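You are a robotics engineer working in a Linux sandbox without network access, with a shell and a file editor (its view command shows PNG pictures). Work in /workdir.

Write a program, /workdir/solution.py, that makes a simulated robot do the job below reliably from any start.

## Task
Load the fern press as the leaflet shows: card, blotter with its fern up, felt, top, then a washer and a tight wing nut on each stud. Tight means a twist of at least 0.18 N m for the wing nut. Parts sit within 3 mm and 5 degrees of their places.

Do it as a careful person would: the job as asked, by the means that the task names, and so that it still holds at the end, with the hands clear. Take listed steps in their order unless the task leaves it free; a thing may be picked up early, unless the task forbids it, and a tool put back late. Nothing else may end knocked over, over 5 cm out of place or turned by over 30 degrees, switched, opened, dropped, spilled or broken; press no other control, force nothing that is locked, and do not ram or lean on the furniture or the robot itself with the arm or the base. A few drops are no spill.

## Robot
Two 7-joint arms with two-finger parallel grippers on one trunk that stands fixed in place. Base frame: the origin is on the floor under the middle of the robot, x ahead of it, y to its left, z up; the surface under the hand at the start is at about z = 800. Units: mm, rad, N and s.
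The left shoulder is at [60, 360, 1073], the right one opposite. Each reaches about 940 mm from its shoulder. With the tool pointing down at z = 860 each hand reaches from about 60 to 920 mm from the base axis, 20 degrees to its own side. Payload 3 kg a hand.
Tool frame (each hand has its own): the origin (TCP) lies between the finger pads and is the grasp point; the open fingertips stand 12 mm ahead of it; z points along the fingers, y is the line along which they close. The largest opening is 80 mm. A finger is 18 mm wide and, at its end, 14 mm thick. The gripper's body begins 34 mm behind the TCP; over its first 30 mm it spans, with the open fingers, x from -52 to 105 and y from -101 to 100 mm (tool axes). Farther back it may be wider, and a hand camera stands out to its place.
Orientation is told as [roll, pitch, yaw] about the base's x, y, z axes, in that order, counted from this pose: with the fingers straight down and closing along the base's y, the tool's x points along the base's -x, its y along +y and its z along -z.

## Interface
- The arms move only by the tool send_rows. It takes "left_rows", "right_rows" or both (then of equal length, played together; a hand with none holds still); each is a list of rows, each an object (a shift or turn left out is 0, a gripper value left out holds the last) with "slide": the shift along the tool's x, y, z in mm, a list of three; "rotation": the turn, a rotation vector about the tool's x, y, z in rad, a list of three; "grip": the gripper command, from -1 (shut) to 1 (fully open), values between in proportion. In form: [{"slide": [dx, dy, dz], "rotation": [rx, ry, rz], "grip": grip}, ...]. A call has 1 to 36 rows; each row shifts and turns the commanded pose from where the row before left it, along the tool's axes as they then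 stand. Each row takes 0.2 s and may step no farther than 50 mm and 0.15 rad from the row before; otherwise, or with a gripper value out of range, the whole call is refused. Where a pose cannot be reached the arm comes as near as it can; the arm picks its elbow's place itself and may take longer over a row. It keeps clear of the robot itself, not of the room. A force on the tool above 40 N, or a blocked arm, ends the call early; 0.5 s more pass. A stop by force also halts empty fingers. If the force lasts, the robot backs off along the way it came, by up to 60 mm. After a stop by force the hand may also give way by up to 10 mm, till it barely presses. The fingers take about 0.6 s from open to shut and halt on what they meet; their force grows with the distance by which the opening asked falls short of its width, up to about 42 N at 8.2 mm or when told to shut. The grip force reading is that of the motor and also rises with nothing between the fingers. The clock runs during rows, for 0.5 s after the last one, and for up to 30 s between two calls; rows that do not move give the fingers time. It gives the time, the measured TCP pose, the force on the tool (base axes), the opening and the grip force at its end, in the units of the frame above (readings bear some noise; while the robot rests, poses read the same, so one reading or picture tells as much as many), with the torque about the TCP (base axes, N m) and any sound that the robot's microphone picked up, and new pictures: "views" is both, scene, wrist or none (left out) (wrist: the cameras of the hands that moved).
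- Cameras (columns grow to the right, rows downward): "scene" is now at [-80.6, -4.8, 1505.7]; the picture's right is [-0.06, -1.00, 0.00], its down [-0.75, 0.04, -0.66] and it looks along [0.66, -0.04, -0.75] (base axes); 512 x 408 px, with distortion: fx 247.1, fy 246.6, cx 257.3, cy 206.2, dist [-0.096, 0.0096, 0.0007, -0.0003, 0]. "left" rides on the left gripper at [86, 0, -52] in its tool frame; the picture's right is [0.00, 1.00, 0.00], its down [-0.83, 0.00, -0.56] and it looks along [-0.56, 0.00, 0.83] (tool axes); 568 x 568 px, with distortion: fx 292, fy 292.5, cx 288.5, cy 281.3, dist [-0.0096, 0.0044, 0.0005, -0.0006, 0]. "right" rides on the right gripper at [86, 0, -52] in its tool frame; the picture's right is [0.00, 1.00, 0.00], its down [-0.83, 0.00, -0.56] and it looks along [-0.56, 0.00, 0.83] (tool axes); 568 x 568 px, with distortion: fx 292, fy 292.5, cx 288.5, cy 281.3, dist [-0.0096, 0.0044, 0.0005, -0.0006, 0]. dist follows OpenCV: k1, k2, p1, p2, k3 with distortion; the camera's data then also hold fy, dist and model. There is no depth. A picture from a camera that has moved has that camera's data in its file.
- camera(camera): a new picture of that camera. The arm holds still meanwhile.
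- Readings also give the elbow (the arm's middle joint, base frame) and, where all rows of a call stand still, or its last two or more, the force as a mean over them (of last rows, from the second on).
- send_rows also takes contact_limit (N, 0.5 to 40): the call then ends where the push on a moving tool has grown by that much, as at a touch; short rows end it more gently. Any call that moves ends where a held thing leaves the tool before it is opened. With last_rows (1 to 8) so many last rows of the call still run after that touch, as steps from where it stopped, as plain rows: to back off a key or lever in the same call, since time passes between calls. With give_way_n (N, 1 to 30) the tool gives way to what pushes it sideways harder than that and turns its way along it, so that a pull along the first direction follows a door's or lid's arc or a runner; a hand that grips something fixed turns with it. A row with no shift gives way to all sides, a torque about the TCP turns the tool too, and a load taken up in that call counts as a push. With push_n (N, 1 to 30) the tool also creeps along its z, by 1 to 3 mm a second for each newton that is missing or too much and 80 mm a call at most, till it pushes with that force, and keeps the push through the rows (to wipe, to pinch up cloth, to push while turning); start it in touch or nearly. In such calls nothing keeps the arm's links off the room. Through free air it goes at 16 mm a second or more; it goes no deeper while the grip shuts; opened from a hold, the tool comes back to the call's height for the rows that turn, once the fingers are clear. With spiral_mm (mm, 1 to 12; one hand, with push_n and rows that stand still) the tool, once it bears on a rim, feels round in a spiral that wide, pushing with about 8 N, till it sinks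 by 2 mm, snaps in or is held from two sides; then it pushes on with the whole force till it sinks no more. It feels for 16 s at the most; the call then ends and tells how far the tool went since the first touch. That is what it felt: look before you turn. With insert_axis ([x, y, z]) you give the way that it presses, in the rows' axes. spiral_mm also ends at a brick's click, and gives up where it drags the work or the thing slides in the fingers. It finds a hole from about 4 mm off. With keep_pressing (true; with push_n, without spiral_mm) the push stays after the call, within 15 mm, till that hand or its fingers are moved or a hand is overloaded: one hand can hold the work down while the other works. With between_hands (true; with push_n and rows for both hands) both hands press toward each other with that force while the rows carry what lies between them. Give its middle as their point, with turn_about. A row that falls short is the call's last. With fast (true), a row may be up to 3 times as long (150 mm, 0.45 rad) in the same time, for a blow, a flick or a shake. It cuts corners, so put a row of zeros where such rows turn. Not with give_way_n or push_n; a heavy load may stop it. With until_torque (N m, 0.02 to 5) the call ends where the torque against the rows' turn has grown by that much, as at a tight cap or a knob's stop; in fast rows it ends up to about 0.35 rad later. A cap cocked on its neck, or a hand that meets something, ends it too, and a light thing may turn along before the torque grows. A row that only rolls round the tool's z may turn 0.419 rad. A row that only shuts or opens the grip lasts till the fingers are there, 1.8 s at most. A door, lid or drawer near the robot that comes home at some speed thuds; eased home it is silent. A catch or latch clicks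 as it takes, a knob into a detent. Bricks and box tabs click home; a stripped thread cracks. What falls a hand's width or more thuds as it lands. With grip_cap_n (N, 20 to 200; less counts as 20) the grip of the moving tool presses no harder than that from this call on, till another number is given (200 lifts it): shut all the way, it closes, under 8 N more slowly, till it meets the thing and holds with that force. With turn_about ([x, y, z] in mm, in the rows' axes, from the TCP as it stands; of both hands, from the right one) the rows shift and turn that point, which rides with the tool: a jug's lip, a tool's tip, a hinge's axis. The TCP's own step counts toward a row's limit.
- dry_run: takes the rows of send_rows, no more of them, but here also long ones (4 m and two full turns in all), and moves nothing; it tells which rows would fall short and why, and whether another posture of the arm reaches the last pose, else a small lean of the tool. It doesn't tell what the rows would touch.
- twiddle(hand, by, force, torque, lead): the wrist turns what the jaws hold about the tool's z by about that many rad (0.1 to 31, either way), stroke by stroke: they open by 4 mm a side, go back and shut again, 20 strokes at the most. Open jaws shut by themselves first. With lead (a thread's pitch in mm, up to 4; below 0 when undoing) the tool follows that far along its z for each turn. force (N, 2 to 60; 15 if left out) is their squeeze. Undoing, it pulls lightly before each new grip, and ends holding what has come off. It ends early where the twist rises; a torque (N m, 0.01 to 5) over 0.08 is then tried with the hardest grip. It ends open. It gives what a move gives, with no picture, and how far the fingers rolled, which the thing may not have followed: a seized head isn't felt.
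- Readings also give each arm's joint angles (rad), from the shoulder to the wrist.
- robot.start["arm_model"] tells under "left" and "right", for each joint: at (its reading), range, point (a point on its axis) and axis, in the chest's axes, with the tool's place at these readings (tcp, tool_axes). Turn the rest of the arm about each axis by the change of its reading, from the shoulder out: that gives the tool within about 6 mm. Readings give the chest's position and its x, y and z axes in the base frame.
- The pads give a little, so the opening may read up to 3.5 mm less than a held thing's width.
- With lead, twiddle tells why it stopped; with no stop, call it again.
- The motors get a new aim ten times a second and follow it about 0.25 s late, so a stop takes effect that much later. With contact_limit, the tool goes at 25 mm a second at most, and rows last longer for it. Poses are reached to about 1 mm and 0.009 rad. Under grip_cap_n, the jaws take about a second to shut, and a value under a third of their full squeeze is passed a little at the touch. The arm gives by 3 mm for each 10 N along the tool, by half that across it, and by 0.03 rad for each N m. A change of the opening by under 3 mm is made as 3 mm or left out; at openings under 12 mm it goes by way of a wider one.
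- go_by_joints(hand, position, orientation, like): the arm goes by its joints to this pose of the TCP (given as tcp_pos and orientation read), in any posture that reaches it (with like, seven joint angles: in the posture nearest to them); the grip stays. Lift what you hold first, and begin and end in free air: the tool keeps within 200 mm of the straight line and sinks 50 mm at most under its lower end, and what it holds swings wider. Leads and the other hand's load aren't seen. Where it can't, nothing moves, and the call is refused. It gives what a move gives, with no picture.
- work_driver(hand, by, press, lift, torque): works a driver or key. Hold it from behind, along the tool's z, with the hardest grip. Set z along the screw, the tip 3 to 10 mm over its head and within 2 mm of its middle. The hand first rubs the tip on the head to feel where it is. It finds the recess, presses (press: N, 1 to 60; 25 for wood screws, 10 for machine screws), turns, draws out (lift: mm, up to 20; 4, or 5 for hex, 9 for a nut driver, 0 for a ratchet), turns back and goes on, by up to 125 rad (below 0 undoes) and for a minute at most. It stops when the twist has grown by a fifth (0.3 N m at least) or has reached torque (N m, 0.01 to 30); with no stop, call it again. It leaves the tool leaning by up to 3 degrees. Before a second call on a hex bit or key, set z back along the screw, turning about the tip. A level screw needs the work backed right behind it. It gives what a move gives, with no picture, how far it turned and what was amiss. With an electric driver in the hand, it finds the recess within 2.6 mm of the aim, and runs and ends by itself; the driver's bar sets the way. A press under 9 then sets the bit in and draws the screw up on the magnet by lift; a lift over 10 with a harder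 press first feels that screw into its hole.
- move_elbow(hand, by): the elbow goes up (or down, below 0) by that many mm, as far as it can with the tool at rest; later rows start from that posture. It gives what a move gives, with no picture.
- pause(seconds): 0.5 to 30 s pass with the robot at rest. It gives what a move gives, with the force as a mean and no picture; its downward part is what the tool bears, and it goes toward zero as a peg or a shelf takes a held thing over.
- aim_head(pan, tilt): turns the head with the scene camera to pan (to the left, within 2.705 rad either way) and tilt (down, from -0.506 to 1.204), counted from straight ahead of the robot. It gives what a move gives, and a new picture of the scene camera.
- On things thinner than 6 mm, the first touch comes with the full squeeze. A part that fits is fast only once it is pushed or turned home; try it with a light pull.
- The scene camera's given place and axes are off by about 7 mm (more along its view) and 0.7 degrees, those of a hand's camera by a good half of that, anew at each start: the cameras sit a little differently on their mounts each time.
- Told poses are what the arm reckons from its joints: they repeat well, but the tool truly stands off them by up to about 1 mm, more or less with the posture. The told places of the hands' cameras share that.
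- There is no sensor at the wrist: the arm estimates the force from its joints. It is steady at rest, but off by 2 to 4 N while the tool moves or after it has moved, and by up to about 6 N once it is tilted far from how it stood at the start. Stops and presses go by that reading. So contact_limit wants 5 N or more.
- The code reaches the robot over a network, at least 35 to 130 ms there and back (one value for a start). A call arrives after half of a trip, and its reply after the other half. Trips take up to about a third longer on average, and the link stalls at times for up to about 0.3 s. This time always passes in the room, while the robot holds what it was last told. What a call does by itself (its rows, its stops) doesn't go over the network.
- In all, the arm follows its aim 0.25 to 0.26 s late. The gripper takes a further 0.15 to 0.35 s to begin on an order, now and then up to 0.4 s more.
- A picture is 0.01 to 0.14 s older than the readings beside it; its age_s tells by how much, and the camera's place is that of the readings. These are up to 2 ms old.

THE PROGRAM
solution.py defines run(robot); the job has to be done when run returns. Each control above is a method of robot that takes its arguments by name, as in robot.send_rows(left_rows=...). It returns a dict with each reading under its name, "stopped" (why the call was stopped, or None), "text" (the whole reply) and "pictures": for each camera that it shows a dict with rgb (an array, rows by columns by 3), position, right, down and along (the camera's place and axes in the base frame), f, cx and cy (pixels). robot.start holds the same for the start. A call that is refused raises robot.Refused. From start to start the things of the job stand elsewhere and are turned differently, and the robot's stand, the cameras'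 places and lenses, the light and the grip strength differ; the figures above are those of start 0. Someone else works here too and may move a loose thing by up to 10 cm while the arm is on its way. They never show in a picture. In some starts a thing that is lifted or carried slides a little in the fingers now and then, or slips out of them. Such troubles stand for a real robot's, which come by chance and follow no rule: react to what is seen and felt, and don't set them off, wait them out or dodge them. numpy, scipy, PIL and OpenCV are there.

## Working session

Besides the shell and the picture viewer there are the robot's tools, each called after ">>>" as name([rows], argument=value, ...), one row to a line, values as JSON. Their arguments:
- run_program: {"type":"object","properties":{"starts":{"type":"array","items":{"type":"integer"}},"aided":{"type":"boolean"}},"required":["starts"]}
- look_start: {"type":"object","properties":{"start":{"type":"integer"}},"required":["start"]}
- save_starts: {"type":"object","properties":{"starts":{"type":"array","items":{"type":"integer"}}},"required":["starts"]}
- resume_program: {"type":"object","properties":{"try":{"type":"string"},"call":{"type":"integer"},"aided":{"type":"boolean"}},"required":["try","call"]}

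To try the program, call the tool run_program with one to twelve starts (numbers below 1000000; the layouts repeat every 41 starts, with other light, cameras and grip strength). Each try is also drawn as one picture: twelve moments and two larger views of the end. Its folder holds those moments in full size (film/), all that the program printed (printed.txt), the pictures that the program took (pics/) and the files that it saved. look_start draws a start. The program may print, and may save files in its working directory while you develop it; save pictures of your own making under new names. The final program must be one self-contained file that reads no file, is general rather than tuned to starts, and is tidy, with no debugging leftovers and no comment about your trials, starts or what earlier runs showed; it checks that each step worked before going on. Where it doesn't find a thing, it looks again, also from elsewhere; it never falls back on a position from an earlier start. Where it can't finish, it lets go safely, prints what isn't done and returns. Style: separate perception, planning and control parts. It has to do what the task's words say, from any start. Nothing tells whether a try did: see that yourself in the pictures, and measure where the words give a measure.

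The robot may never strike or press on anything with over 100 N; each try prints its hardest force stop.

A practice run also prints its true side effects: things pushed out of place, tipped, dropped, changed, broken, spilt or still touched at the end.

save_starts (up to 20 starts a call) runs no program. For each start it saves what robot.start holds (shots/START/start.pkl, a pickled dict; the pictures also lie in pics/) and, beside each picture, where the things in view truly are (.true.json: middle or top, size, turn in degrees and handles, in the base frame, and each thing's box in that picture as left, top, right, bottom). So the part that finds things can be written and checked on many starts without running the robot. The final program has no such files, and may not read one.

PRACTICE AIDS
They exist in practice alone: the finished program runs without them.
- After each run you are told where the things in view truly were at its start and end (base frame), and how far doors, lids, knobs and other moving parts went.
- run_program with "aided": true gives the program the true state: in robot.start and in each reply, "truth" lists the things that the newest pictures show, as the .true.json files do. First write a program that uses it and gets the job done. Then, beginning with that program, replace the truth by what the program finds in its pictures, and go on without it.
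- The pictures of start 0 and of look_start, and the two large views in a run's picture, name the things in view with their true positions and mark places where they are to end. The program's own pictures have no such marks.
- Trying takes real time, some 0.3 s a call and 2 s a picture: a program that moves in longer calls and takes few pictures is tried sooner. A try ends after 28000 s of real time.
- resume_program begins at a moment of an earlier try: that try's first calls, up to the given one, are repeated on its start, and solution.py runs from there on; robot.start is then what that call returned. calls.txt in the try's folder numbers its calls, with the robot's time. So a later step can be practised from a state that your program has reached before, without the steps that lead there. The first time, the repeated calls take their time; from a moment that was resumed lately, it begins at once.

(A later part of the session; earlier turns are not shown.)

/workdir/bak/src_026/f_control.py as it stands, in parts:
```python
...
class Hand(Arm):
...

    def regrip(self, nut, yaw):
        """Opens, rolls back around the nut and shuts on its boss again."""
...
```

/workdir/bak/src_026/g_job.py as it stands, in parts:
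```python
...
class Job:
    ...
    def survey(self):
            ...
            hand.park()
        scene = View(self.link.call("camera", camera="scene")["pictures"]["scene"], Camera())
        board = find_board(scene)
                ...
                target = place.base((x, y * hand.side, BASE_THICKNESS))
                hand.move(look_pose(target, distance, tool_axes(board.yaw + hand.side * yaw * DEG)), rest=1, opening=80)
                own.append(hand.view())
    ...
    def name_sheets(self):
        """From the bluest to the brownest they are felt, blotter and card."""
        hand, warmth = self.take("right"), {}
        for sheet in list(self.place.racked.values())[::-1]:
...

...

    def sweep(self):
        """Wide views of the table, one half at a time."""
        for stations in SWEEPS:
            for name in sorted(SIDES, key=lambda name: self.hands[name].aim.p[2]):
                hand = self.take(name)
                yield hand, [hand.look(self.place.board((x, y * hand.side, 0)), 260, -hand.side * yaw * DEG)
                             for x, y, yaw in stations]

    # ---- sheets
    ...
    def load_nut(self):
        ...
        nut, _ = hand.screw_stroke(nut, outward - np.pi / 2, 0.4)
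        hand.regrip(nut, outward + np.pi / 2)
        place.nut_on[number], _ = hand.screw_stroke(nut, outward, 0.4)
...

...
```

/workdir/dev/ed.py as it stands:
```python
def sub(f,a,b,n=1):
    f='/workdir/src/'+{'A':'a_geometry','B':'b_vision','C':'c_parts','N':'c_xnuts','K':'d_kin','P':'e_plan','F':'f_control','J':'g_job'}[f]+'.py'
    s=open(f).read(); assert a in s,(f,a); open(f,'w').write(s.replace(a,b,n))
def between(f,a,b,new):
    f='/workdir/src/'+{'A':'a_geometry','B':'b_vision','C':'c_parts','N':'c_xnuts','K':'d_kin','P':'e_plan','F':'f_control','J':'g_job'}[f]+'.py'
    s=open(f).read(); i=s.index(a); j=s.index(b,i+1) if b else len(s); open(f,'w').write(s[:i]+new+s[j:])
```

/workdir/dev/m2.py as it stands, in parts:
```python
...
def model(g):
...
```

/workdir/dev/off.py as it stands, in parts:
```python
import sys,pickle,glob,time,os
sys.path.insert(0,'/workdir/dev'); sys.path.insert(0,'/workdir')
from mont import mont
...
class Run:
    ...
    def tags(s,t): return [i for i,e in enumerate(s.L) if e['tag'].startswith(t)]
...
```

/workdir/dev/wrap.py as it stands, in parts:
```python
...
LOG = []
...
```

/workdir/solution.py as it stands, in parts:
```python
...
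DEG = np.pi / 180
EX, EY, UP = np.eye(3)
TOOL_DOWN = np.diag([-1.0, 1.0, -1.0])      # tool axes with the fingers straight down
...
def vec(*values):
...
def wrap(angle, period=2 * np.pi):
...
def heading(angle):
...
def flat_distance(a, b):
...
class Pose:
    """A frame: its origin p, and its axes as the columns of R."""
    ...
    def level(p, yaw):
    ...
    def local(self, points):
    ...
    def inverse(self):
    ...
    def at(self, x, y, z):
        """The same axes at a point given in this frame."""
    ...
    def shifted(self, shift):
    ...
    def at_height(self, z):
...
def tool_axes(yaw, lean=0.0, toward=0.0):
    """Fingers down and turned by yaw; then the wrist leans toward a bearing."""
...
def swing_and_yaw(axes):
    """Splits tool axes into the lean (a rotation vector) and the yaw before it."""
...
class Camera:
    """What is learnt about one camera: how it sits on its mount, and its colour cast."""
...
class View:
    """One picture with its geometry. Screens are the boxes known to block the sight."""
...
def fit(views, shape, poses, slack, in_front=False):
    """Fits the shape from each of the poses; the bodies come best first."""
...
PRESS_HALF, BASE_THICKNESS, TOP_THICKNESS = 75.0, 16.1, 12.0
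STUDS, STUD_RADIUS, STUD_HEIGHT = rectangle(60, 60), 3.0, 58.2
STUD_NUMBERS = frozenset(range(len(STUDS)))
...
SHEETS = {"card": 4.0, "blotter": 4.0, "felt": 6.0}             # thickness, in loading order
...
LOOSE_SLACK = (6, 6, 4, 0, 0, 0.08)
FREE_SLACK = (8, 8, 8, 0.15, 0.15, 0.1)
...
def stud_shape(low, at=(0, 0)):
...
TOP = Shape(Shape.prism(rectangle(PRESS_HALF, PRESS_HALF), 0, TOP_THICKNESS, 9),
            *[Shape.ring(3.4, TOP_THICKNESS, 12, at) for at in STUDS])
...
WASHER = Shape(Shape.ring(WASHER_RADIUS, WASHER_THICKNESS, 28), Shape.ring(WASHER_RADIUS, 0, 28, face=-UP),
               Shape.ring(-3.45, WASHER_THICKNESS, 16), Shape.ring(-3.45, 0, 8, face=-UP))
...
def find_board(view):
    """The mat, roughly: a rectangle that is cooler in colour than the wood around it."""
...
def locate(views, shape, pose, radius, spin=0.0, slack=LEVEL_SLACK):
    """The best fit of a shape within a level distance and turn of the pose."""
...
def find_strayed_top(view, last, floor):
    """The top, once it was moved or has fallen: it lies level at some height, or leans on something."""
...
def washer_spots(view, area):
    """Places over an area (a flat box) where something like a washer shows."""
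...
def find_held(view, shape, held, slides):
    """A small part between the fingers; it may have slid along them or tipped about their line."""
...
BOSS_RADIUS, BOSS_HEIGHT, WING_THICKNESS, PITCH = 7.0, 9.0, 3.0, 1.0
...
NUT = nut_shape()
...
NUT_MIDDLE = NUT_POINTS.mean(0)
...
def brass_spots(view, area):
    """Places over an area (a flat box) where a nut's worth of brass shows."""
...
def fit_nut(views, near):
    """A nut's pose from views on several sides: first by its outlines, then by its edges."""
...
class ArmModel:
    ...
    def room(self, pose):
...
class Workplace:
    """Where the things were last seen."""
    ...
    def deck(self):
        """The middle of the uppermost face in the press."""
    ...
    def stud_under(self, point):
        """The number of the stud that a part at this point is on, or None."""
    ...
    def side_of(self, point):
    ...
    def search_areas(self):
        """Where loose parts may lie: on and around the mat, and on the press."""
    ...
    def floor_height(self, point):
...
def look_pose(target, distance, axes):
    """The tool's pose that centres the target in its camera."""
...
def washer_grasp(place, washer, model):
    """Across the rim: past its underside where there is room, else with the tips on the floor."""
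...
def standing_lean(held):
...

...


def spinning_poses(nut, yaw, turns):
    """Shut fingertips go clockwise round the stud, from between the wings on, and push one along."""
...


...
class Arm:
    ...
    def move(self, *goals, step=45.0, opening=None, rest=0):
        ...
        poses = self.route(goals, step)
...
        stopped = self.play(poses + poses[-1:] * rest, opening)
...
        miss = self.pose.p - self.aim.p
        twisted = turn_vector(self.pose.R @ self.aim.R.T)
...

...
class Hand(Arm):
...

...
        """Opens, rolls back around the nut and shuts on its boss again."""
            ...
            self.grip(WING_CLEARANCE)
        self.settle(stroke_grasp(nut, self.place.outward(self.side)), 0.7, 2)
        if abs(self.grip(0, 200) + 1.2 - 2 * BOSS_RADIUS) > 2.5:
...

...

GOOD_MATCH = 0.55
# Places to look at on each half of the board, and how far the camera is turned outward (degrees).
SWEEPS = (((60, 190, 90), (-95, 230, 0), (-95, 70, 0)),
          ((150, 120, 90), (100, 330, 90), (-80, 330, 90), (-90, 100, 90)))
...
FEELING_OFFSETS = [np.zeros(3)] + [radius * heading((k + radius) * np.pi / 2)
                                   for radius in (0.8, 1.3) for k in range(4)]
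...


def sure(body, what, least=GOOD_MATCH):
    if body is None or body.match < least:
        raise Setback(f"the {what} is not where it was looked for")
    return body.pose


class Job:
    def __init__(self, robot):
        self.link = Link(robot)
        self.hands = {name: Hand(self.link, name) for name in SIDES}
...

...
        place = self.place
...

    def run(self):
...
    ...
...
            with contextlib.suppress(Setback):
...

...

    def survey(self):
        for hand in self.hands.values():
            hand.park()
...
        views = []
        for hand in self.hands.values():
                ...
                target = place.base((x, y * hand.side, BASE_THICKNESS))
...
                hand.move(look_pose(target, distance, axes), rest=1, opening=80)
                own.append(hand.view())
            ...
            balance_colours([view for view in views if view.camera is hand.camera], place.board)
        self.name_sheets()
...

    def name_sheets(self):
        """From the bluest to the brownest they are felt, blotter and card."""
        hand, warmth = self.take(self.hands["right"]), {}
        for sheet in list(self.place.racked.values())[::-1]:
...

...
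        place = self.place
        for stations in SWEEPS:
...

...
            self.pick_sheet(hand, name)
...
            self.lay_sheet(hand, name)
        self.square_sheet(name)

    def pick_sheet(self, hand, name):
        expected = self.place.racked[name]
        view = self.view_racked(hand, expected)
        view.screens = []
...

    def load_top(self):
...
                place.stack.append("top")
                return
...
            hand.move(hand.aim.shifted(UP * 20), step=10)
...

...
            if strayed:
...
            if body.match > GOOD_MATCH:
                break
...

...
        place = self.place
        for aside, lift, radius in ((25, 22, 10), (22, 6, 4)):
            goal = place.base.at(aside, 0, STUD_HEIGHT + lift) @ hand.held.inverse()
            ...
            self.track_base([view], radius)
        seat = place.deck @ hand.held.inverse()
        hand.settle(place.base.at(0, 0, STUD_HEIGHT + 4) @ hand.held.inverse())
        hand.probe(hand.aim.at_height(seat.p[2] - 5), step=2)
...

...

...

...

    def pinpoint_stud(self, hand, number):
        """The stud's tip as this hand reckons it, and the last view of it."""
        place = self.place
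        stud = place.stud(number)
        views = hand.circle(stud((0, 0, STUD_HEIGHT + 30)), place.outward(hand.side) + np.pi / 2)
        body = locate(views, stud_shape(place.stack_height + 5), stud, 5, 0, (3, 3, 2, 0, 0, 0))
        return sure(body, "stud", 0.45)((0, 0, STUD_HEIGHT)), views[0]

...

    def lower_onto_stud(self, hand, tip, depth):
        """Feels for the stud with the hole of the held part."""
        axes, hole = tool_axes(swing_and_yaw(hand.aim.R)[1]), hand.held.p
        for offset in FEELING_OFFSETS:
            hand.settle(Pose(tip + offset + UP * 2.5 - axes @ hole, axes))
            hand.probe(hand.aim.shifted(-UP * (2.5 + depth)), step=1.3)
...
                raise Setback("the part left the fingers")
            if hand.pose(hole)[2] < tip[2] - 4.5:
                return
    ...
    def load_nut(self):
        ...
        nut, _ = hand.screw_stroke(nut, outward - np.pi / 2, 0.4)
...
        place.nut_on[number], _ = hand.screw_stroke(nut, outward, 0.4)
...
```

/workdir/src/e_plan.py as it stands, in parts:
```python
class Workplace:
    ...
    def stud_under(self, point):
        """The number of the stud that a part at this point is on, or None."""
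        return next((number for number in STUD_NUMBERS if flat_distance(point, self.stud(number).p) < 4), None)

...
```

```bash
cd /workdir; cat > /tmp/e.py <<'E'
import sys; sys.path.insert(0,'/workdir/dev')
from ed import *
between('J','GOOD_MATCH = 0.55','    def survey(self):','''GOOD_MATCH = 0.55
# Places to look at on each half of the board, and how far the camera is turned outward (degrees).
SWEEPS = (((60, 190, 90), (-95, 230, 0), (-95, 70, 0)),
          ((150, 120, 90), (100, 330, 90), (-80, 330, 90), (-90, 100, 90)))
HEAD_POSTURES = ((0.0, 0.85), (0.4, 0.85), (-0.4, 0.85))
FEELING_OFFSETS = [np.zeros(3)] + [radius * heading((k + radius) * np.pi / 2)
                                   for radius in (0.8, 1.3) for k in range(4)]
SETBACKS_IN_A_ROW, SETBACKS_IN_ALL = 6, 25


def sure(body, what, least=GOOD_MATCH):
    if body is None or body.match < least:
        raise Setback(f"the {what} is not where it was looked for")
    return body.pose


class Job:
    def __init__(self, robot):
        self.link = Link(robot)
        self.hands = {name: Hand(self.link, name) for name in SIDES}
        self.place = Workplace(Pose())
        self.home = None                # where the press stood before the tightening
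        self.surveyed = self.swept = self.straight = False

    def open_stages(self):
        """What is still to be done, in order, each with the step that gets on with it."""
        place = self.place
        stages = [("find the press", self.survey, self.surveyed),
                  *[(f"lay the {name}", self.load_sheet, name in place.stack) for name in SHEETS],
                  ("put the top on", self.load_top, "top" in place.stack),
                  ("find the nuts", self.find_nuts, self.swept),
                  ("put all washers on", self.load_washer, place.washer_on == STUD_NUMBERS),
                  ("put all nuts on", self.load_nut, set(place.nut_on) == STUD_NUMBERS),
                  ("tighten all nuts", self.tighten_side, place.tight == STUD_NUMBERS),
                  ("leave the press where it stood", self.straighten_press, self.straight)]
        return {what: step for what, step, done in stages if not done}

    def run(self):
        in_a_row = in_all = 0
        while self.open_stages() and in_a_row < SETBACKS_IN_A_ROW and in_all < SETBACKS_IN_ALL:
            what, step = next(iter(self.open_stages().items()))
            try:
                if in_a_row:
                    self.recover(start_over=in_a_row % 2 == 0)
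                step()
                in_a_row = 0
            except Setback as setback:
                print(f"Setback while trying to {what}: {setback}")
                in_a_row, in_all = in_a_row + 1, in_all + 1

    def recover(self, start_over):
        """Frees the hands, but for a load that is worth another try, and finds the press again."""
        for hand in self.lowest_first():
            if start_over or not hand.held:
                hand.let_go()
        if self.surveyed:
            with contextlib.suppress(Setback):
                self.find_base(self.take(next(hand for hand in self.lowest_first() if not hand.held)))

    def finish(self):
        for hand in self.lowest_first():
            for step in (hand.let_go, hand.park):
                with contextlib.suppress(Setback):
                    step()
        left = ", ".join(self.open_stages())
        print(f"Not done: {left}." if left else "The press is loaded and its nuts are tight.")

    # ---- choosing a hand

    def other(self, hand):
        return self.hands["right" if hand.name == "left" else "left"]

    def lowest_first(self):
        return sorted(self.hands.values(), key=lambda hand: hand.aim.p[2])

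    def carrier(self):
        return next((hand for hand in self.hands.values() if hand.held), None)

    def hand_for(self, point):
        """The hand on that side, unless the point is too near its shoulder."""
        hand = self.hands[self.place.side_of(point)]
        tool = Pose(point + UP * 40, tool_axes(self.place.outward(hand.side)))
        return hand if hand.model.room(tool) > 0.11 else self.other(hand)

    def take(self, hand):
        """Gives one hand the table to itself."""
        self.other(hand).park()
        if hand.skew > 1.25 and not hand.held:
            hand.park()
        return hand

    # ---- finding things

    def find_mat(self):
        for pan, tilt in HEAD_POSTURES:
            picture = self.link.call("aim_head", pan=pan, tilt=tilt)["pictures"]["scene"]
            board = find_board(View(picture, Camera()))
            if board:
                return board
        raise Setback("the board is not in view")

''')
between('J','''        scene = View(self.link.call("camera"''','        views = []','''        self.place = place = Workplace(self.find_mat())
''')
sub('J','tool_axes(board.yaw + hand.side * yaw * DEG)), rest=1, opening=80)','axes), rest=1, opening=80)')
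sub('J','''                hand.move(look_pose(target''','''                axes = tool_axes(place.board.yaw + hand.side * yaw * DEG)
                hand.move(look_pose(target''')
sub('J','''        self.name_sheets()
''','''        self.name_sheets()
        self.surveyed = True
''')
sub('J','self.take("right")','self.take(self.hands["right"])',9)
sub('J','''            for name in sorted(SIDES, key=lambda name: self.hands[name].aim.p[2]):
                hand = self.take(name)
                yield hand, [hand.look(self.place.board((x, y * hand.side, 0)), 260, -hand.side * yaw * DEG)
                             for x, y, yaw in stations]
''','''            for hand in self.lowest_first():
                self.take(hand)
                views = [hand.look(place.board((x, y * hand.side, 0)), 260, -hand.side * yaw * DEG)
                         for x, y, yaw in stations]
                for view, area in itertools.product(views, place.search_areas()):
                    yield from (spot for spot in spots_in(view, area) if place.side_of(spot) == hand.name)
''')
sub('J','''    def sweep(self):
        """Wide views of the table, one half at a time."""
''','''    def sweep(self, spots_in):
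        """Takes wide views of the table, one half at a time, and yields the spots found in them."""
        place = self.place
''')
between('J','    def load_sheet(','    def pick_sheet','''    def load_sheet(self):
        hand, name = self.take(self.hands["right"]), list(SHEETS)[len(self.place.stack)]
        if not hand.held and hand.parted_at_source:
            self.place.racked[name] = hand.parted
        if not hand.held and name in self.place.racked:
            self.pick_sheet(hand, name)
        if hand.held:
            self.lay_sheet(hand, name)
        self.square_sheet(name)

''')
sub('J','''        if not hand.held and hand.parted_at_source:
            self.place.racked[name] = hand.parted
''','')
sub('J','''            if start_over or not hand.held:''','''            if not hand.held or (start_over and "felt" in self.place.stack):''')
between('J','    def load_top(self):','        for aside, lift','''    def load_top(self):
        hand, place = self.take(self.hands["left"]), self.place
        if not hand.held:
            place.top = self.find_top(hand)
            if np.linalg.norm(place.top.p - place.deck.p) < 3 and place.top.tilt < 2 * DEG:
                place.stack.append("top")
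                return
            hand.pick(handle_grasp(place.top), place.top, tolerance=3)
            hand.held, place.top = TOP_IN_HAND, None
            hand.move(hand.aim.shifted(UP * 20), step=10)
        self.lay_top(hand)

    def find_top(self, hand):
        expected = self.place.top or hand.parted
        for strayed in (False, True):
            if strayed:
                wide = hand.look(expected((-10, 0, 0)), 300)
                expected = find_strayed_top(wide, expected, self.place.board.p[2]).pose
            views = [hand.look(expected((-10, 0, TOP_THICKNESS)), 200, yaw) for yaw in (0, -np.pi / 2)[:1 + strayed]]
            body = locate(views, TOP, expected, 15, 4 * DEG, FREE_SLACK if strayed else LOOSE_SLACK)
            if body.match > GOOD_MATCH:
                break
        return sure(body, "top")

    def lay_top(self, hand):
        place = self.place
''')
between('J','''        place.stack.append("top")
        place.top = None''',None,'''
    # ---- small parts

    def drag_clear(self, hand, part, shape):
        """Drags a part that the fingers have no room to take into the open; returns the shift."""
        stroke = drag_stroke(self.place, part, shape, hand.model)
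        if stroke is None:
            raise Setback("there is no room to take the part")
        print("drag", stroke[0].p, stroke[1])  # DEV
        hand.drag(*stroke)
        return stroke[1]

    def free_stud(self, hand, taken):
        return min(STUD_NUMBERS - set(taken), key=lambda number: -hand.side * STUDS[number][1])

    def pinpoint_stud(self, hand, number):
        """The stud's tip as this hand reckons it, and the last view of it."""
        place = self.place
        stud = place.stud(number)
        views = hand.circle(stud((0, 0, STUD_HEIGHT + 30)), place.outward(hand.side) + np.pi / 2)
        body = locate(views, stud_shape(place.stack_height + 5), stud, 5, 0, (3, 3, 2, 0, 0, 0))
        return sure(body, "stud", 0.45)((0, 0, STUD_HEIGHT)), views[0]

    def check_held(self, hand, view, shape, slides):
        """Allows for a part that has slid in the fingers, and puts back one that has tipped."""
        body = find_held(view, shape, hand.held, slides)
        slid = view.tool.local(body.pose.p)[2] - hand.held.p[2]
        print(f"[{len(LOG)-1}] held {body.match:.2f} slid {slid:.1f} tilt {body.pose.tilt/DEG:.0f}")  # DEV
        if body.match > GOOD_MATCH and body.pose.tilt > 18 * DEG:
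            hand.let_go()
            raise Setback("the part tipped in the fingers")
        if body.match > GOOD_MATCH and slid > 1.5:
            hand.held = hand.held.shifted(UP * slid)

    def lower_onto_stud(self, hand, tip, depth):
        """Feels for the stud with the hole of the held part."""
        axes, hole = tool_axes(swing_and_yaw(hand.aim.R)[1]), hand.held.p
        for offset in FEELING_OFFSETS:
            hand.settle(Pose(tip + offset + UP * 2.5 - axes @ hole, axes))
            hand.probe(hand.aim.shifted(-UP * (2.5 + depth)), step=1.3)
            print("on stud", hand.pose(hole) - tip, hand.force)  # DEV
            if not hand.held:
                raise Setback("the part left the fingers")
            if hand.pose(hole)[2] < tip[2] - 4.5:
                return
            hand.move(hand.aim.shifted(UP * 4))
        raise Setback("the hole did not go over the stud")

    # ---- washers

    def load_washer(self):
        place = self.place
        if not self.carrier() and len(place.washers) + len(place.washer_on) < len(STUDS):
            self.find_washer()
            return
        hand = self.take(self.carrier() or self.pick_washer())
        number = self.free_stud(hand, place.washer_on)
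        tip, view = self.pinpoint_stud(hand, number)
        self.check_held(hand, view, WASHER, (0, 2, 4))
        self.lower_onto_stud(hand, tip, 9)
        hand.grip(30)
        hand.move(hand.aim.shifted(UP * 35), step=15, rest=1, opening=50)
        seat = Pose(tip).at_height(place.deck.p[2])
        sure(locate([hand.view()], WASHER, seat, 1.5, 0, (1, 1, 1, 0, 0, 0)), "washer on its stud", 0.45)
        place.washer_on.add(number)

    def find_washer(self):
        """Looks for a washer that has strayed: first below where one left a hand, then all over."""
        place = self.place
        below = [vec(*hand.parted.p[:2], place.floor_height(hand.parted.p))
                 for hand in self.lowest_first()[:1] if hand.parted]
        seen = [pose.p for pose in place.washers] + [place.stud(number).p for number in place.washer_on]
        for spot in itertools.chain(below, self.sweep(washer_spots)):
            if all(flat_distance(spot, old) > 12 for old in seen):
                seen.append(spot)
                if self.inspect_washer(spot, 0.1):
                    return
        raise Setback("a washer is missing")

    def inspect_washer(self, spot, tilt=0.0):
        """Looks closely for a washer near a spot and notes it; returns its pose or None."""
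        place = self.place
        views = self.take(self.hand_for(spot)).close_views(spot)
        body = locate(views, WASHER, Pose(spot), 12, 0, (4, 4, 2, tilt, tilt, 0))
        print(f"[{len(LOG)-1}] washer {body.match:.2f}", place.board.local(body.pose.p), f"tilt {body.pose.tilt/DEG:.0f}")  # DEV
        place.washers = [pose for pose in place.washers if flat_distance(pose.p, spot) > 9]
        if body.match < GOOD_MATCH:
            return None
        number = place.stud_under(body.pose.p)
        if number is None:
            place.washers.append(body.pose)
        else:
            place.washer_on.add(number)
        return body.pose

    def pick_washer(self):
        """Takes the outermost washer on the side that is served next."""
        place = self.place
        side = np.sign(STUDS[min(STUD_NUMBERS - place.washer_on)][1])
        last_seen = max(place.washers, key=lambda pose: side * place.board.local(pose.p)[1])
        hand, washer = self.hand_for(last_seen.p), self.inspect_washer(last_seen.p, min(last_seen.tilt, 0.1))
        if washer not in place.washers:
            raise Setback("the washer is not where it was looked for")
        grasp = washer_grasp(place, washer, hand.model)
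        if grasp is None:
            nut = next((nut for nut in place.nuts if flat_distance(nut.p, washer.p) < 50), None)
            if nut:
                self.inspect_nut(self.turn_nut(hand, nut, may_stand=False))
            else:
                self.drag_clear(hand, washer, WASHER)
            raise Setback("there was no room to take the washer")
        hand.pick(grasp, washer)
        hand.held = Pose(hand.held.p * (1, 0, 1), TOOL_DOWN)
        place.washers.remove(washer)
        hand.move(hand.aim.shifted(UP * 12), step=6)
        return hand

    # ---- nuts

    def load_nut(self):
        place = self.place
        if not self.carrier() and len(place.nuts) + len(place.nut_on) < len(STUDS):
            if not self.find_nuts():
                raise Setback("a nut is missing")
            return
        hand = self.take(self.carrier() or self.pick_nut())
        number = self.free_stud(hand, place.nut_on)
        tip, view = self.pinpoint_stud(hand, number)
        self.check_held(hand, view, NUT, (0, 2, 4, 6, 8))
        self.lower_onto_stud(hand, tip, 10)
        nut, outward = hand.pose @ hand.held, place.outward(hand.side)
        hand.held, place.nut_on[number] = None, nut
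        hand.play([Pose(hand.aim.p, tool_axes(outward + np.pi / 2))])
        nut, _ = hand.screw_stroke(nut, outward - np.pi / 2, 0.4)
        hand.regrip(nut, outward + np.pi / 2)
        place.nut_on[number], _ = hand.screw_stroke(nut, outward, 0.4)
        hand.grip(WING_CLEARANCE)

    def find_nuts(self):
        """Looks around till all nuts are known; tells whether they are."""
        place, self.swept = self.place, True
        seen = [pose(NUT_MIDDLE) for pose in place.nuts + list(place.nut_on.values())]
        for spot in self.sweep(brass_spots):
            if all(flat_distance(spot, old) > 20 for old in seen):
                nut = self.inspect_nut(spot)
                seen += [spot, nut(NUT_MIDDLE)] if nut else [spot]
            if len(place.nuts) + len(place.nut_on) >= len(STUDS):
                return True
        return False

    def inspect_nut(self, spot):
        """Looks closely for a nut near a spot and notes it; returns its pose or None."""
        place = self.place
        body = fit_nut(self.take(self.hand_for(spot)).close_views(spot), spot)
        print(f"[{len(LOG)-1}] nut {body.match:.2f}", place.board.local(body.pose.p), f"tilt {body.pose.tilt/DEG:.0f} roll {np.arcsin(body.pose.R[2,0])/DEG:.0f}")  # DEV
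        gone = [spot, body.pose(NUT_MIDDLE)]
        place.nuts = [pose for pose in place.nuts if min(flat_distance(pose(NUT_MIDDLE), p) for p in gone) > 9]
        if body.match < GOOD_MATCH:
            return None
        number = place.stud_under(body.pose.p)
        if number is None or body.pose.tilt > 15 * DEG:
            place.nuts.append(body.pose)
        else:
            place.nut_on[number] = body.pose
        return body.pose

    def pick_nut(self):
        """Takes a nut upright by its boss, after turning it over as often as that needs."""
        place = self.place
        nuts = sorted(place.nuts, key=lambda pose: flat_distance(pose.p, place.base.p))
        spot = next((nut for nut in nuts if nut_grasp(place, nut, self.hand_for(nut.p).model)), nuts[0])(NUT_MIDDLE)
        for _ in range(6):
            hand, nut = self.hand_for(spot), self.inspect_nut(spot)
            if nut not in place.nuts:
                raise Setback("the nut is not where it was looked for")
            grasp = boss_grasp(place, nut, hand.model) if nut.tilt < 10 * DEG else None
            if grasp:
                hand.pick(grasp, nut)
                hand.held = Pose(hand.held.p * (1, 0, 1), TOOL_DOWN)
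                place.nuts.remove(nut)
                return hand
            spot = self.turn_nut(hand, nut)
        raise Setback("the nut does not stand up")

    def turn_nut(self, hand, nut, may_stand=True):
        """Stands a nut on the press top if that can be done, else brings it where there is room.

        Returns where its middle should then be.
        """
        place = self.place
        grasp = nut_grasp(place, nut, hand.model)
        if grasp is None:
            shift = self.drag_clear(hand, nut, NUT)
            place.nuts.remove(nut)
            return nut(NUT_MIDDLE) + 0.6 * shift
        hand.pick(grasp, nut, force=20, tolerance=np.inf)
        place.nuts.remove(nut)
        hand.move(hand.aim.at(0, 0, -25), step=10, rest=1)
        view = hand.view()
        body = fit([view], NUT, [view.tool @ hand.held], (2, 2, 2, 0.3, 0.2, 0.3), True)[0]
        print(f"[{len(LOG)-1}] nut in hand {body.match:.2f} op {hand.opening}/{grasp.width:.1f} lean {standing_lean(hand.held)/DEG:.0f} -> {standing_lean(view.tool.inverse() @ body.pose)/DEG:.0f}")  # DEV
        if body.match > GOOD_MATCH:
            hand.held = view.tool.inverse() @ body.pose
        opening = hand.opening + 8
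        situation = place, hand.held, opening, hand.model, hand.side
        pose = (may_stand and stand_up_pose(*situation)) or lay_down_pose(*situation) or grasp.pose
        spot = (pose @ hand.held)(NUT_MIDDLE)
        try:
            hand.set_down(pose, opening)
        finally:
            if hand.held:
                hand.let_go()
        return spot

    # ---- tightening

    def tighten_side(self):
        """One hand bears on the top's edge, since the press would spin before a nut is tight."""
        place = self.place
        loose = STUD_NUMBERS - place.tight
        hand = self.hands[place.side_of(place.stud(max(loose)).p)]
        holder = self.take(self.other(hand))
        self.find_base(holder)
        self.home = self.home or place.base
        holder.touch(holding_pose(place, holder.side))
        for number in loose:
            if STUDS[number][1] * hand.side > 0:
                holder.bear_down(HOLDING_FORCE)
                print("hold", holder.pose.p - holding_pose(place, holder.side).p, holder.force)  # DEV
                self.tighten(hand, number)
                print("hold", holder.pose.p - holding_pose(place, holder.side).p, holder.force)  # DEV
                place.tight.add(number)
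        hand.park()

    def inspect_mounted_nut(self, hand, number):
        place = self.place
        spot = place.stud(number).at_height(place.nut_seat + 3)(NUT_MIDDLE)
        body = fit_nut(hand.close_views(spot), spot)
        print(f"[{len(LOG)-1}] mounted {body.match:.2f}", body.pose.p - place.stud(number).at_height(place.nut_seat).p, f"tilt {body.pose.tilt/DEG:.0f} yaw {body.pose.yaw/DEG%180:.0f}")  # DEV
        if body.match < GOOD_MATCH or body.pose.tilt > 15 * DEG or place.stud_under(body.pose.p) != number:
            del place.nut_on[number]
            raise Setback("a nut is not on its stud")
        return Pose.level(body.pose.p, body.pose.yaw)

    def tighten(self, hand, number):
        """Runs a nut down till it locks on its washer, and again from a fresh grip."""
        place, outward = self.place, self.place.outward(hand.side)
        nut = self.inspect_mounted_nut(hand, number)
        free_turns = (nut.p[2] - place.nut_seat) / PITCH - 0.3
        if free_turns > 2:
            hand.spin(nut, free_turns)
            nut = self.inspect_mounted_nut(hand, number)
        hand.grip(WING_CLEARANCE)
        hand.travel(stroke_grasp(nut, outward).shifted(UP * 5))
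        locked = False
        for _ in range(28):
            before = nut
            hand.regrip(nut, swing_and_yaw(stroke_grasp(nut, outward).R)[1])
            step = 0.06 if locked else 0.15 if nut.p[2] < place.nut_seat + 0.5 else 0.4
            nut, locked = hand.screw_stroke(nut, outward - np.pi / 2, step)
            if locked and abs(wrap(nut.yaw - before.yaw, np.pi)) < 15 * DEG and step < 0.1:
                break
        hand.grip(WING_CLEARANCE)
        if not locked or nut.p[2] > place.nut_seat + 1.5:
            raise Setback("the nut does not get tight on its washer")

    def straighten_press(self):
        """Slides the closed press back by its handle if the tightening has moved it."""
        hand, place = self.take(self.hands["left"]), self.place
        for _ in range(3):
            self.find_base(hand)
            if flat_distance(place.base.p, self.home.p) < 3 and abs(wrap(place.base.yaw - self.home.yaw)) < 3 * DEG:
                self.straight = True
                return
            hand.pick(handle_grasp(place.deck.at(0, 0, -TOP_THICKNESS)), place.base, tolerance=3)
            hand.move(self.home @ hand.held.inverse(), step=4)
            hand.grip(45)
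        raise Setback("the press does not stay in its place")


def run(robot):
    job = Job(robot)
    try:
        job.run()
    finally:
        job.finish()
''')
sub('P','''def spinning_poses(''','''def stroke_grasp(nut, outward):
    """On a mounted nut's boss, at the yaw that leaves a long clockwise stroke with the camera outside."""
    middle = outward + 30 * DEG
    return Pose(nut.p + UP * BOSS_GRIP, tool_axes(middle + wrap(nut.yaw - middle, np.pi)))


def spinning_poses(''')
sub('F','''    def regrip(self, nut, yaw):''','''    def regrip(self, nut):''')
sub('F','''Pose(nut.p + UP * BOSS_GRIP, tool_axes(yaw)), 0.7, 2)''','''stroke_grasp(nut, self.place.outward(self.side)), 0.7, 2)''')
sub('J','hand.regrip(nut, outward + np.pi / 2)','hand.regrip(nut)')
sub('J','hand.regrip(nut, swing_and_yaw(stroke_grasp(nut, outward).R)[1])','hand.regrip(nut)')
sub('F','''        stopped = self.play(poses + poses[-1:] * rest, opening)
        if stopped:
            raise Setback(stopped)
''','''        loaded = self.held and not opening
        stopped = self.play(poses + poses[-1:] * rest, opening)
        if stopped or (loaded and not self.held):
            raise Setback(stopped or "the load left the fingers")
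''')
sub('J','''        seat = place.deck @ hand.held.inverse()
''','')
sub('J','''        hand.settle(place.base.at(0, 0, STUD_HEIGHT + 4)''','''        seat = place.deck @ hand.held.inverse()
        hand.settle(place.base.at(0, 0, STUD_HEIGHT + 4)''')
E
python3 /tmp/e.py
cat > build.sh <<'E'
#!/bin/bash
# build.sh            -> final solution (lines ending in "# DEV" dropped); build.sh dev [extra files] -> with logging
cd /workdir; if [ "$1" = dev ]; then shift; cat src/*.py dev/wrap.py "$@" > solution.py; else cat src/*.py | grep -v '# DEV$' > solution.py; fi
python3 -c "import runpy; runpy.run_path('solution.py')" && wc -l solution.py
E
sed -i "s/f\"{getattr(Link,'now',0):.0f}s #{getattr(Link,'n',0)}\"/f\"{getattr(Link,'now',0):.0f}s #{getattr(Link,'n',0)}\"/" dev/wrap.py
./build.sh; python3 -m pyflakes solution.py 2>&1 | head
cat > /tmp/a.py <<'E'
import sys; sys.path.insert(0,'/workdir/dev'); from off import *
for r in ('026_start0','026_start37'):
    R=Run(r)
    for i in R.tags('sweep'):
        v=R[i]; p=R.place(i); t=time.time()
        print(r,i,[p.board.local(s).astype(int).tolist() for a in p.search_areas() for s in washer_spots(v,a)],round(time.time()-t,1),'brass',[p.board.local(s)[:2].astype(int).tolist() for a in p.search_areas() for s in brass_spots(v,a)])
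R=Run('026_start0')
for i in R.tags('pinpoint_stud<load_nut')[2::3]:
    b=find_held(R[i],NUT,Pose((0,0,13.5),TOOL_DOWN),(0,2,4,6,8)); print('nut',i,round(b.match,2),R[i].tool.local(b.pose.p),round(b.pose.tilt/DEG))
I=R.tags('pinpoint_stud<load_wa')
for k,i in enumerate(I[2::3]):
    b=find_held(R[i],WASHER,Pose((0,0,7 if k%2==0 else 12),TOOL_DOWN),(0,2,4)); p=R.place(i)
    e=locate([R[i],R[i-1],R[i-2]],WASHER,p.stud(k).at_height(p.deck.p[2]),12,0,(4,4,2,.1,.1,0))
    print('washer',i,round(b.match,2),R[i].tool.local(b.pose.p),round(b.pose.tilt/DEG),'empty seat',round(e.match,2))
E
python3 /tmp/a.py; grep -E "washer in hand" runs/026_start0/out.txt
```

```text
2026 solution.py
python3.13: No module named pyflakes
026_start0 36 [] 2.3 brass [[-149, 124], [-99, 171], [-28, -216], [148, -237]]
026_start0 37 [[-95, 70, 2], [-101, 167, 1]] 2.2 brass [[-160, 121], [-99, 171]]
026_start0 38 [[-96, -27, 2], [-96, 24, 2], [-95, 75, 2], [-96, -78, 2], [-99, 175, 1], [41, 43, 43], [37, 35, 43], [40, 53, 43]] 2.2 brass [[-161, 114], [-100, 169], [-27, -204]]
026_start0 45 [[-98, -86, 2], [-103, -88, 2], [44, -39, 43]] 2.0 brass [[-100, 166], [-31, -216], [145, -243]]
026_start0 46 [[-96, -71, 2], [-34, -217, 2], [87, -185, 1], [-30, -205, 2], [90, -244, 1]] 2.1 brass [[-28, -213], [155, -237]]
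026_start0 47 [[-96, 27, 2], [-95, 79, 2], [-96, -75, 2], [-97, 26, 4], [-95, -23, 1], [29, -197, 1], [-27, -208, 1], [36, 33, 43]] 2.1 brass [[-162, 108], [-102, 162], [-28, -213]]
026_start0 123 [[-16, -60, 44], [103, -62, 44], [-15, -64, 44], [104, -59, 43], [-19, -33, 44]] 2.1 brass [[-29, -49]]
026_start0 124 [[89, -186, 1], [88, -243, 2], [25, -181, 1], [-17, -60, 43], [-19, -62, 44], [-18, -59, 43], [-18, -65, 43], [-22, -65, 43]] 2.1 brass [[-5, -48], [58, 42], [120, 75]]
026_start0 125 [[24, -199, 2], [24, -195, 2], [-17, -60, 42], [50, 26, 44], [43, -45, 43]] 2.0 brass [[212, -58], [-2, -75], [52, 31], [120, -64], [120, 67]]
026_start0 132 [[-13, 61, 43], [105, 62, 44], [-14, 59, 42], [106, 59, 42], [-12, 64, 44], [103, 64, 44]] 2.2 brass [[-37, -181], [118, -178], [-17, -75], [51, 34], [106, -74], [111, 51]]
026_start0 133 [[-17, 64, 44]] 2.3 brass [[211, -150], [120, -74]]
026_start0 134 [[-14, 61, 43], [-16, 61, 44], [-16, 61, 43], [40, 53, 42], [48, 33, 44]] 2.2 brass [[217, -99], [54, 34], [120, -70], [120, 64]]
026_start37 36 [[-95, 86, 1], [-100, 86, 2]] 1.9 brass [[-126, -142], [-111, 124], [-27, -187], [-7, -74]]
026_start37 37 [[-95, 70, 2], [-1, 250, 2], [-109, 121, 1]] 2.3 brass [[-113, 123]]
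026_start37 38 [[-94, -28, 2], [-94, 23, 3], [-94, -79, 2], [-93, 74, 2], [-96, -78, 3], [-93, 75, 0], [-162, -45, 2], [39, 38, 44]] 1.9 brass [[-160, -44], [-127, -145], [-111, 120], [-27, -187]]
026_start37 42 [[-132, -142, 1]] 2.1 brass [[-153, -62], [-126, -148], [-115, 124], [-29, -188]]
026_start37 43 [] 2.2 brass [[-153, -62], [-126, -148], [-115, 124], [-29, -188]]
nut 92 0.73 [-1.14 -0.04 13.43] 1
nut 103 0.79 [-0.84 -0.31 13.92] 2
nut 122 0.88 [ 0.51  0.24 13.29] 0
nut 147 0.92 [-0.17  0.01 13.18] 1
washer 60 0.94 [-1.02  0.33  6.77] 1 empty seat 0.3
washer 68 0.42 [ 0.09 -0.   12.35] 1 empty seat 0.27
washer 76 0.77 [-0.92  0.3   6.89] 1 empty seat 0.32
washer 84 0.79 [-0.13  0.11 11.95] 0 empty seat 0.28
259s #183 washer in hand [ 0.1 -0.   6.7] [-0.9  0.1  6.7]
266s #189 washer in hand [ 0.1 -0.   6.7] [-0.8  0.4  6.6]
293s #212 washer in hand [-0.1 -0.  11.9] [ 0.6  0.5 11.4]
301s #218 washer in hand [-0.1 -0.  11.9] [-1.   0.1 12.1]
332s #244 washer in hand [-0.1  0.   6.9] [ 0.2 -0.2  6.6]
340s #250 washer in hand [-0.1  0.   6.9] [-1.1  0.3  7. ]
363s #270 washer in hand [ 0.2  0.  12. ] [ 0.7 -0.6 11. ]
369s #276 washer in hand [ 0.2  0.  12. ] [-0.1  0.1 11.9]
```

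```bash
cd /workdir; cat > /tmp/e.py <<'E'
import sys; sys.path.insert(0,'/workdir/dev')
from ed import *
sub('J','self.recover(start_over=in_a_row % 2 == 0)','self.recover()')
between('J','    def recover(','                hand.let_go()','''    def recover(self):
        """Frees the hands of all but a sheet, which would not stand again, and finds the press."""
        for hand in self.lowest_first():
            if len(self.place.stack) >= len(SHEETS):
''')
between('J','    def carrier(','    def hand_for','')
sub('J','not self.carrier() and ','',2)
sub('J','self.take(self.carrier() or self.pick_washer())','self.pick_washer()')
sub('J','self.take(self.carrier() or self.pick_nut())','self.pick_nut()')
between('J','''        try:
            hand.set_down(pose, opening)''','        return spot','        hand.set_down(pose, opening)\n')
between('J','''        if not hand.held:
            place.top = self.find_top''','    def find_top','''        place.top = self.find_top(hand)
        hand.parted = None
        if np.linalg.norm(place.top.p - place.deck.p) < 4.5:
            place.stack.append("top")
            return
        hand.pick(handle_grasp(place.top), place.top, tolerance=3)
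        hand.held, place.top = TOP_IN_HAND, None
        hand.move(hand.aim.shifted(UP * 20), step=10)
        self.lay_top(hand)

''')
sub('J','''    def load_top(self):
''','''    def load_top(self):
        """Puts the top over the studs; it counts as loaded once it is seen to lie on the felt."""
''')
sub('J','''        """Takes wide views of the table, one half at a time, and yields the spots found in them."""
        place = self.place
''','''        """Yields spots worth a close look: where a load left the hand, then those in wide views."""
        place, parted = self.place, self.lowest_first()[0].parted
        if parted:
            yield vec(*parted.p[:2], place.floor_height(parted.p) + 3)
''')
between('J','''        """Looks for a washer that has strayed''','            if all(flat_distance(spot, old) > 12','''        place = self.place
        seen = [pose.p for pose in place.washers + place.nuts + list(map(place.stud, place.washer_on))]
        for spot in self.sweep(washer_spots):
''')
sub('J','''        body = locate(views, WASHER, Pose(spot), 12, 0, (4, 4, 2, tilt, tilt, 0))''','''        body = best(locate(views, WASHER, Pose(spot - UP * lower), 12, 0, (4, 4, 2, tilt, tilt, 0))
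                    for lower in (0, 3, -3))''')
sub('J','''        if body.match < GOOD_MATCH:
            return None
        number = place.stud_under(body.pose.p)
        if number is None:
            place.washers.append''','''        if body.match < GOOD_MATCH or any(flat_distance(body.pose.p, old.p) < 5 for old in place.washers):
            return None
        number = place.stud_under(body.pose.p)
        if number is None:
            place.washers.append''')
sub('P','self.stud(number).p) < 4)','self.stud(number).p) < 6)')
E
python3 /tmp/e.py; grep -h -E "\] washer 0" runs/02[36]*/out.txt | awk '{print $5}' | sort | tr '\n' ' '
cat > dev/after1.py <<'E'
def _after(robot):
    job = Job.me
    if job.place.tight == STUD_NUMBERS and SECOND:
        print('SECOND PASS'); job.place.tight -= set(SECOND); job.straight = False; job.run(); job.finish()
    hand = job.hands['left']; hand.look(job.place.deck.p, 200); hand.look(job.place.deck.p, 200, -np.pi/2, 35*DEG); hand.park()
SECOND = (0, 1, 2, 3)
E
cat > dev/half.py <<'E'
SECOND = (2, 3)
_fn = Job.find_nuts
def _find_nuts(self):
    first = not self.swept; r = _fn(self)
    if first:
        p = self.place; p.washer_on = {0, 1, 3}; p.tight = {0, 1}
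        p.nut_on = {k: Pose.level(p.stud(k)((0, 0, 50)), np.pi / 2) for k in (0, 1)}
    return r
Job.find_nuts = _find_nuts
E
sed -i "s/g\['print'\] = lambda \*a, \*\*k: builtins.print(f\"{getattr(Link,'now',0):.0f}s #/T0 = time.time()\n    g['print'] = lambda *a, **k: builtins.print(f\"{getattr(Link,'now',0):.0f}s r{time.time()-T0:.0f} #/" dev/wrap.py; grep -n "T0" dev/wrap.py
./build.sh dev dev/after1.py dev/half.py
```

```text
0.77 0.77 0.80 0.80 0.81 0.82 0.82 0.84 0.85 0.86 0.88 0.88 0.88 0.88 0.89 0.89 0.93 0.93 0.94 0.94 34:    T0 = time.time()
35:    g['print'] = lambda *a, **k: builtins.print(f"{getattr(Link,'now',0):.0f}s r{time.time()-T0:.0f} #{getattr(Link,'n',0)}", *a, **k)
2103 solution.py
```

>>> run_program(starts=[37])

```text
start 37: the program ran to its end; ended at 735 s after 424 calls; force stops 0; side effects: none; picture: runs/027_start37/film.png
truly, at the start (base frame, mm): brown backing card middle [545.0, -365.0, 879.0], turned -90.0 degrees; fern blotter middle [435.0, -365.0, 879.0], turned -90.0 degrees; blue felt pad middle [490.0, -365.0, 879.0], turned -90.0 degrees; press top middle [480.0, 65.0, 839.0], turned -90.0 degrees; washer middle [330.0, -125.0, 818.0], turned -90.0 degrees; washer middle [330.0, -175.0, 818.0], turned -90.0 degrees; washer middle [330.0, -225.0, 818.0], turned -90.0 degrees; wing nut middle [318.0, -27.0, 816.0], turned 116.0 degrees; wing nut middle [272.0, -202.0, 807.0], turned 100.0 degrees; wing nut middle [301.0, -298.0, 816.0], turned -60.0 degrees; wing nut middle [400.0, -336.0, 816.0], turned -122.0 degrees; fern press leaflet middle [730.0, 40.0, 933.0], turned -90.0 degrees; press base middle [475.0, -150.0, 838.0], turned -90.0 degrees; fern press board middle [430.0, -150.0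, 814.0], turned -90.0 degrees
truly, at the end (base frame, mm): brown backing card middle [500.0, -125.0, 828.0], turned 68.0 degrees; fern blotter middle [503.0, -127.0, 832.0], turned -112.0 degrees; blue felt pad middle [501.0, -126.0, 837.0], turned 68.0 degrees; press top middle [501.0, -126.0, 856.0], turned -111.0 degrees; washer middle [579.0, -92.0, 853.0], turned -44.0 degrees; washer middle [330.0, -125.0, 818.0], turned -90.0 degrees; washer middle [330.0, -175.0, 818.0], turned -90.0 degrees; washer middle [330.0, -225.0, 818.0], turned -90.0 degrees; wing nut middle [580.0, -92.0, 868.0], turned -94.0 degrees; wing nut middle [272.0, -202.0, 807.0], turned 100.0 degrees; wing nut middle [301.0, -298.0, 816.0], turned -60.0 degrees; wing nut middle [468.0, -48.0, 868.0], turned 69.0 degrees; staple gun lever middle [575.0, 678.0, 937.0], turned to -0.0 degrees (shut 0.0, open 22.0); unstapled canvas middle [370.0, 650.0, 810.0], turned 90.0 degrees; staple gun middle [590.0, 680.0, 852.0], turned -170.0 degrees; rinsing jar middle [570.0, -770.0, 850.0], turned 90.0 degrees
truly, parts that move: staple gun lever turns from 0 (shut) to 22 (open) degrees: -0 at the start, -0 to -0 on the way, -0 at the end; top plan chest drawer slides from 0 (shut) to 613 (open) mm: 0 at the start, 0 to 0 on the way, 0 at the end
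```

```bash
cd /workdir; grep -v -E "press base 0|held (card|blot|felt)|\] (card|blotter|felt) " runs/027_start37/out.txt | cut -c1-190; grep -c go_by runs/027_start37/calls.txt
```

```text
94s r143 #53   [16] laid card 0.81 [ 474.1 -147.9  827.6] yaw -0.3 tilt 0.0
137s r215 #78   [22] laid blotter 1.00 [ 476.6 -149.4  831.6] yaw -0.3 tilt 0.0
181s r294 #103   [28] laid felt 0.96 [ 471.4 -149.2  836.6] yaw -0.4 tilt 0.0
189s r301 #109   [29] laid felt 0.97 [ 473.1 -149.4  836.6] yaw -0.4 tilt 0.0
197s r309 #115   [30] laid felt 0.91 [ 474.9 -149.1  836.6] yaw -0.2 tilt 0.0
208s r320 #119   [31] top 0.99 [480.7  65.8 823.8] yaw -0.3 tilt 0.0
221s r338 #129   [32] held top 0.77 [ 500.8 -149.9  888.6] yaw -0.4 tilt 0.1
223s r341 #131   [33] held top 0.73 [ 499.5 -148.8  873.3] yaw -0.4 tilt 0.3
241s r367 #139   [34] top 0.87 [ 476.7 -148.6  840.6] yaw -0.1 tilt 0.1
265s r395 #153 [40] nut 0.88 [-118.7  119.1    6.2] tilt 90 roll 0
294s r425 #168 [46] nut 0.93 [-165.2  -53.7   -3.2] tilt 87 roll -19
300s r432 #174 [49] nut 0.87 [-119.  -143.2    5.8] tilt 90 roll -0
313s r446 #181 [52] nut 0.78 [ -22.3 -192.     6.5] tilt 89 roll -1
325s r459 #188 [55] washer 0.89 [-97.8  74.9   7.2] tilt 0
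342s r486 #200   [58] stud 0.83 [536.4 -88.7 809.1] yaw -0.3 tilt 0.0
342s r486 #200 [58] held 0.85 slid 0.3 tilt 0
350s r503 #209 on stud [ 0.2  0.1 -8.8] [0.9 2.2 1. ]
353s r507 #212   [59] washer on its stud 0.92 [536.8 -88.4 852. ] yaw 0.0 tilt 0.0
360s r515 #218 [62] nut 0.87 [-118.8  119.2    6. ] tilt 89 roll 0
375s r540 #227 [63] nut in hand 0.61 op 14.6/14.0 lean 11 -> 6
390s r569 #238 [66] nut 0.91 [-100.6  203.2    5.7] tilt 90 roll 18
401s r582 #245 [67] nut in hand 0.78 op 31.9/34.0 lean 90 -> 92
424s r615 #256 [70] nut 0.73 [47.2 50.5 41.8] tilt 1 roll 0
442s r643 #269   [73] stud 0.73 [536.4 -88.8 809.3] yaw -0.3 tilt 0.0
442s r644 #269 [73] held 0.79 slid -0.8 tilt 0
451s r661 #278 on stud [ 0.1  0.4 -7.9] [0.1 1.3 2.8]
454s r671 #280 stroke 180/180 op 13.0 [-1.1  0.1 12.8] [-3.4  5.7  7.1] T 0.1
462s r689 #284 stroke 90/90 op 13.0 [-0.3 -0.6 13.1] [-0.3  1.2  0.5] T -0.05
475s r703 #292 [76] nut 0.76 [ -22.4 -192.1    6.4] tilt 91 roll 0
486s r715 #300 [77] nut in hand 0.84 op 32.9/34.0 lean 91 -> 90
507s r743 #311 [80] nut 0.79 [ 45.7 -50.1  42.1] tilt 1 roll -0
525s r768 #324   [83] stud 0.77 [414.8 -89.3 809.5] yaw -0.3 tilt 0.0
525s r768 #324 [83] held 0.83 slid 0.3 tilt 0
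530s r776 #327 on stud [-0.1 -0.  -7.4] [-0.6  0.6  0.9]
532s r786 #329 stroke 180/180 op 13.0 [ 0.2 -0.2 12.4] [ 2.6  0.1 -0.8] T 0.11
539s r798 #333 stroke 90/90 op 13.0 [ 0.   0.3 12.7] [-0.5 -0.8  0.6] T -0.05
554s r825 #340 hold [-0.2 -0.  -1.3] [ 1.8 -1.3 15.3]
562s r867 #346 [87] mounted 0.89 [0.9 0.6 5.2] tilt 0 yaw 89
588s r929 #357 [90] mounted 0.00 [3.7 5.3 8.4] tilt 45 yaw 26
588s r929 #357 Setback while trying to tighten all nuts: a nut is not on its stud
620s r964 #371 [95] nut 0.90 [-164.9  -53.9   -3.4] tilt 87 roll -20
625s r968 #373    !! pick<turn_nut ['left hand out of reach, approached as far as the arm can: row 7 (row 7: the arm would meet the other arm; short by 3.0 mm and 0.105 rad)']
625s r968 #373 Setback while trying to put all nuts on: the pose is out of reach
637s r980 #381 [99] nut 0.91 [-165.1  -53.9   -3.3] tilt 87 roll -20
641s r985 #383    !! pick<turn_nut ['left hand out of reach, approached as far as the arm can: row 7 (row 7: the arm would meet the other arm; short by 3.0 mm and 0.105 rad)']
641s r985 #383 Setback while trying to put all nuts on: the pose is out of reach
653s r1000 #391 [103] nut 0.90 [-165.1  -54.    -3.3] tilt 87 roll -19
658s r1005 #393    !! pick<turn_nut ['left hand out of reach, approached as far as the arm can: row 7 (row 7: the arm would meet the other arm; short by 3.0 mm and 0.105 rad)']
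658s r1005 #393 Setback while trying to put all nuts on: the pose is out of reach
686s r1036 #404 [107] nut 0.92 [-165.1  -53.8   -3.6] tilt 87 roll -20
690s r1040 #406    !! pick<turn_nut ['left hand out of reach, approached as far as the arm can: row 7 (row 7: the arm would meet the other arm; short by 3.0 mm and 0.105 rad)']
690s r1040 #406 Setback while trying to put all nuts on: the pose is out of reach
702s r1054 #414 [111] nut 0.90 [-165.1  -53.9   -3.6] tilt 87 roll -19
706s r1057 #416    !! pick<turn_nut ['left hand out of reach, approached as far as the arm can: row 7 (row 7: the arm would meet the other arm; short by 3.0 mm and 0.105 rad)']
706s r1057 #416 Setback while trying to put all nuts on: the pose is out of reach
716s r1066 #418 Not done: put all nuts on, tighten all nuts, leave the press where it stood.
735s r1083 #424 END real 1083 cpu 29 pictures 114
7
```

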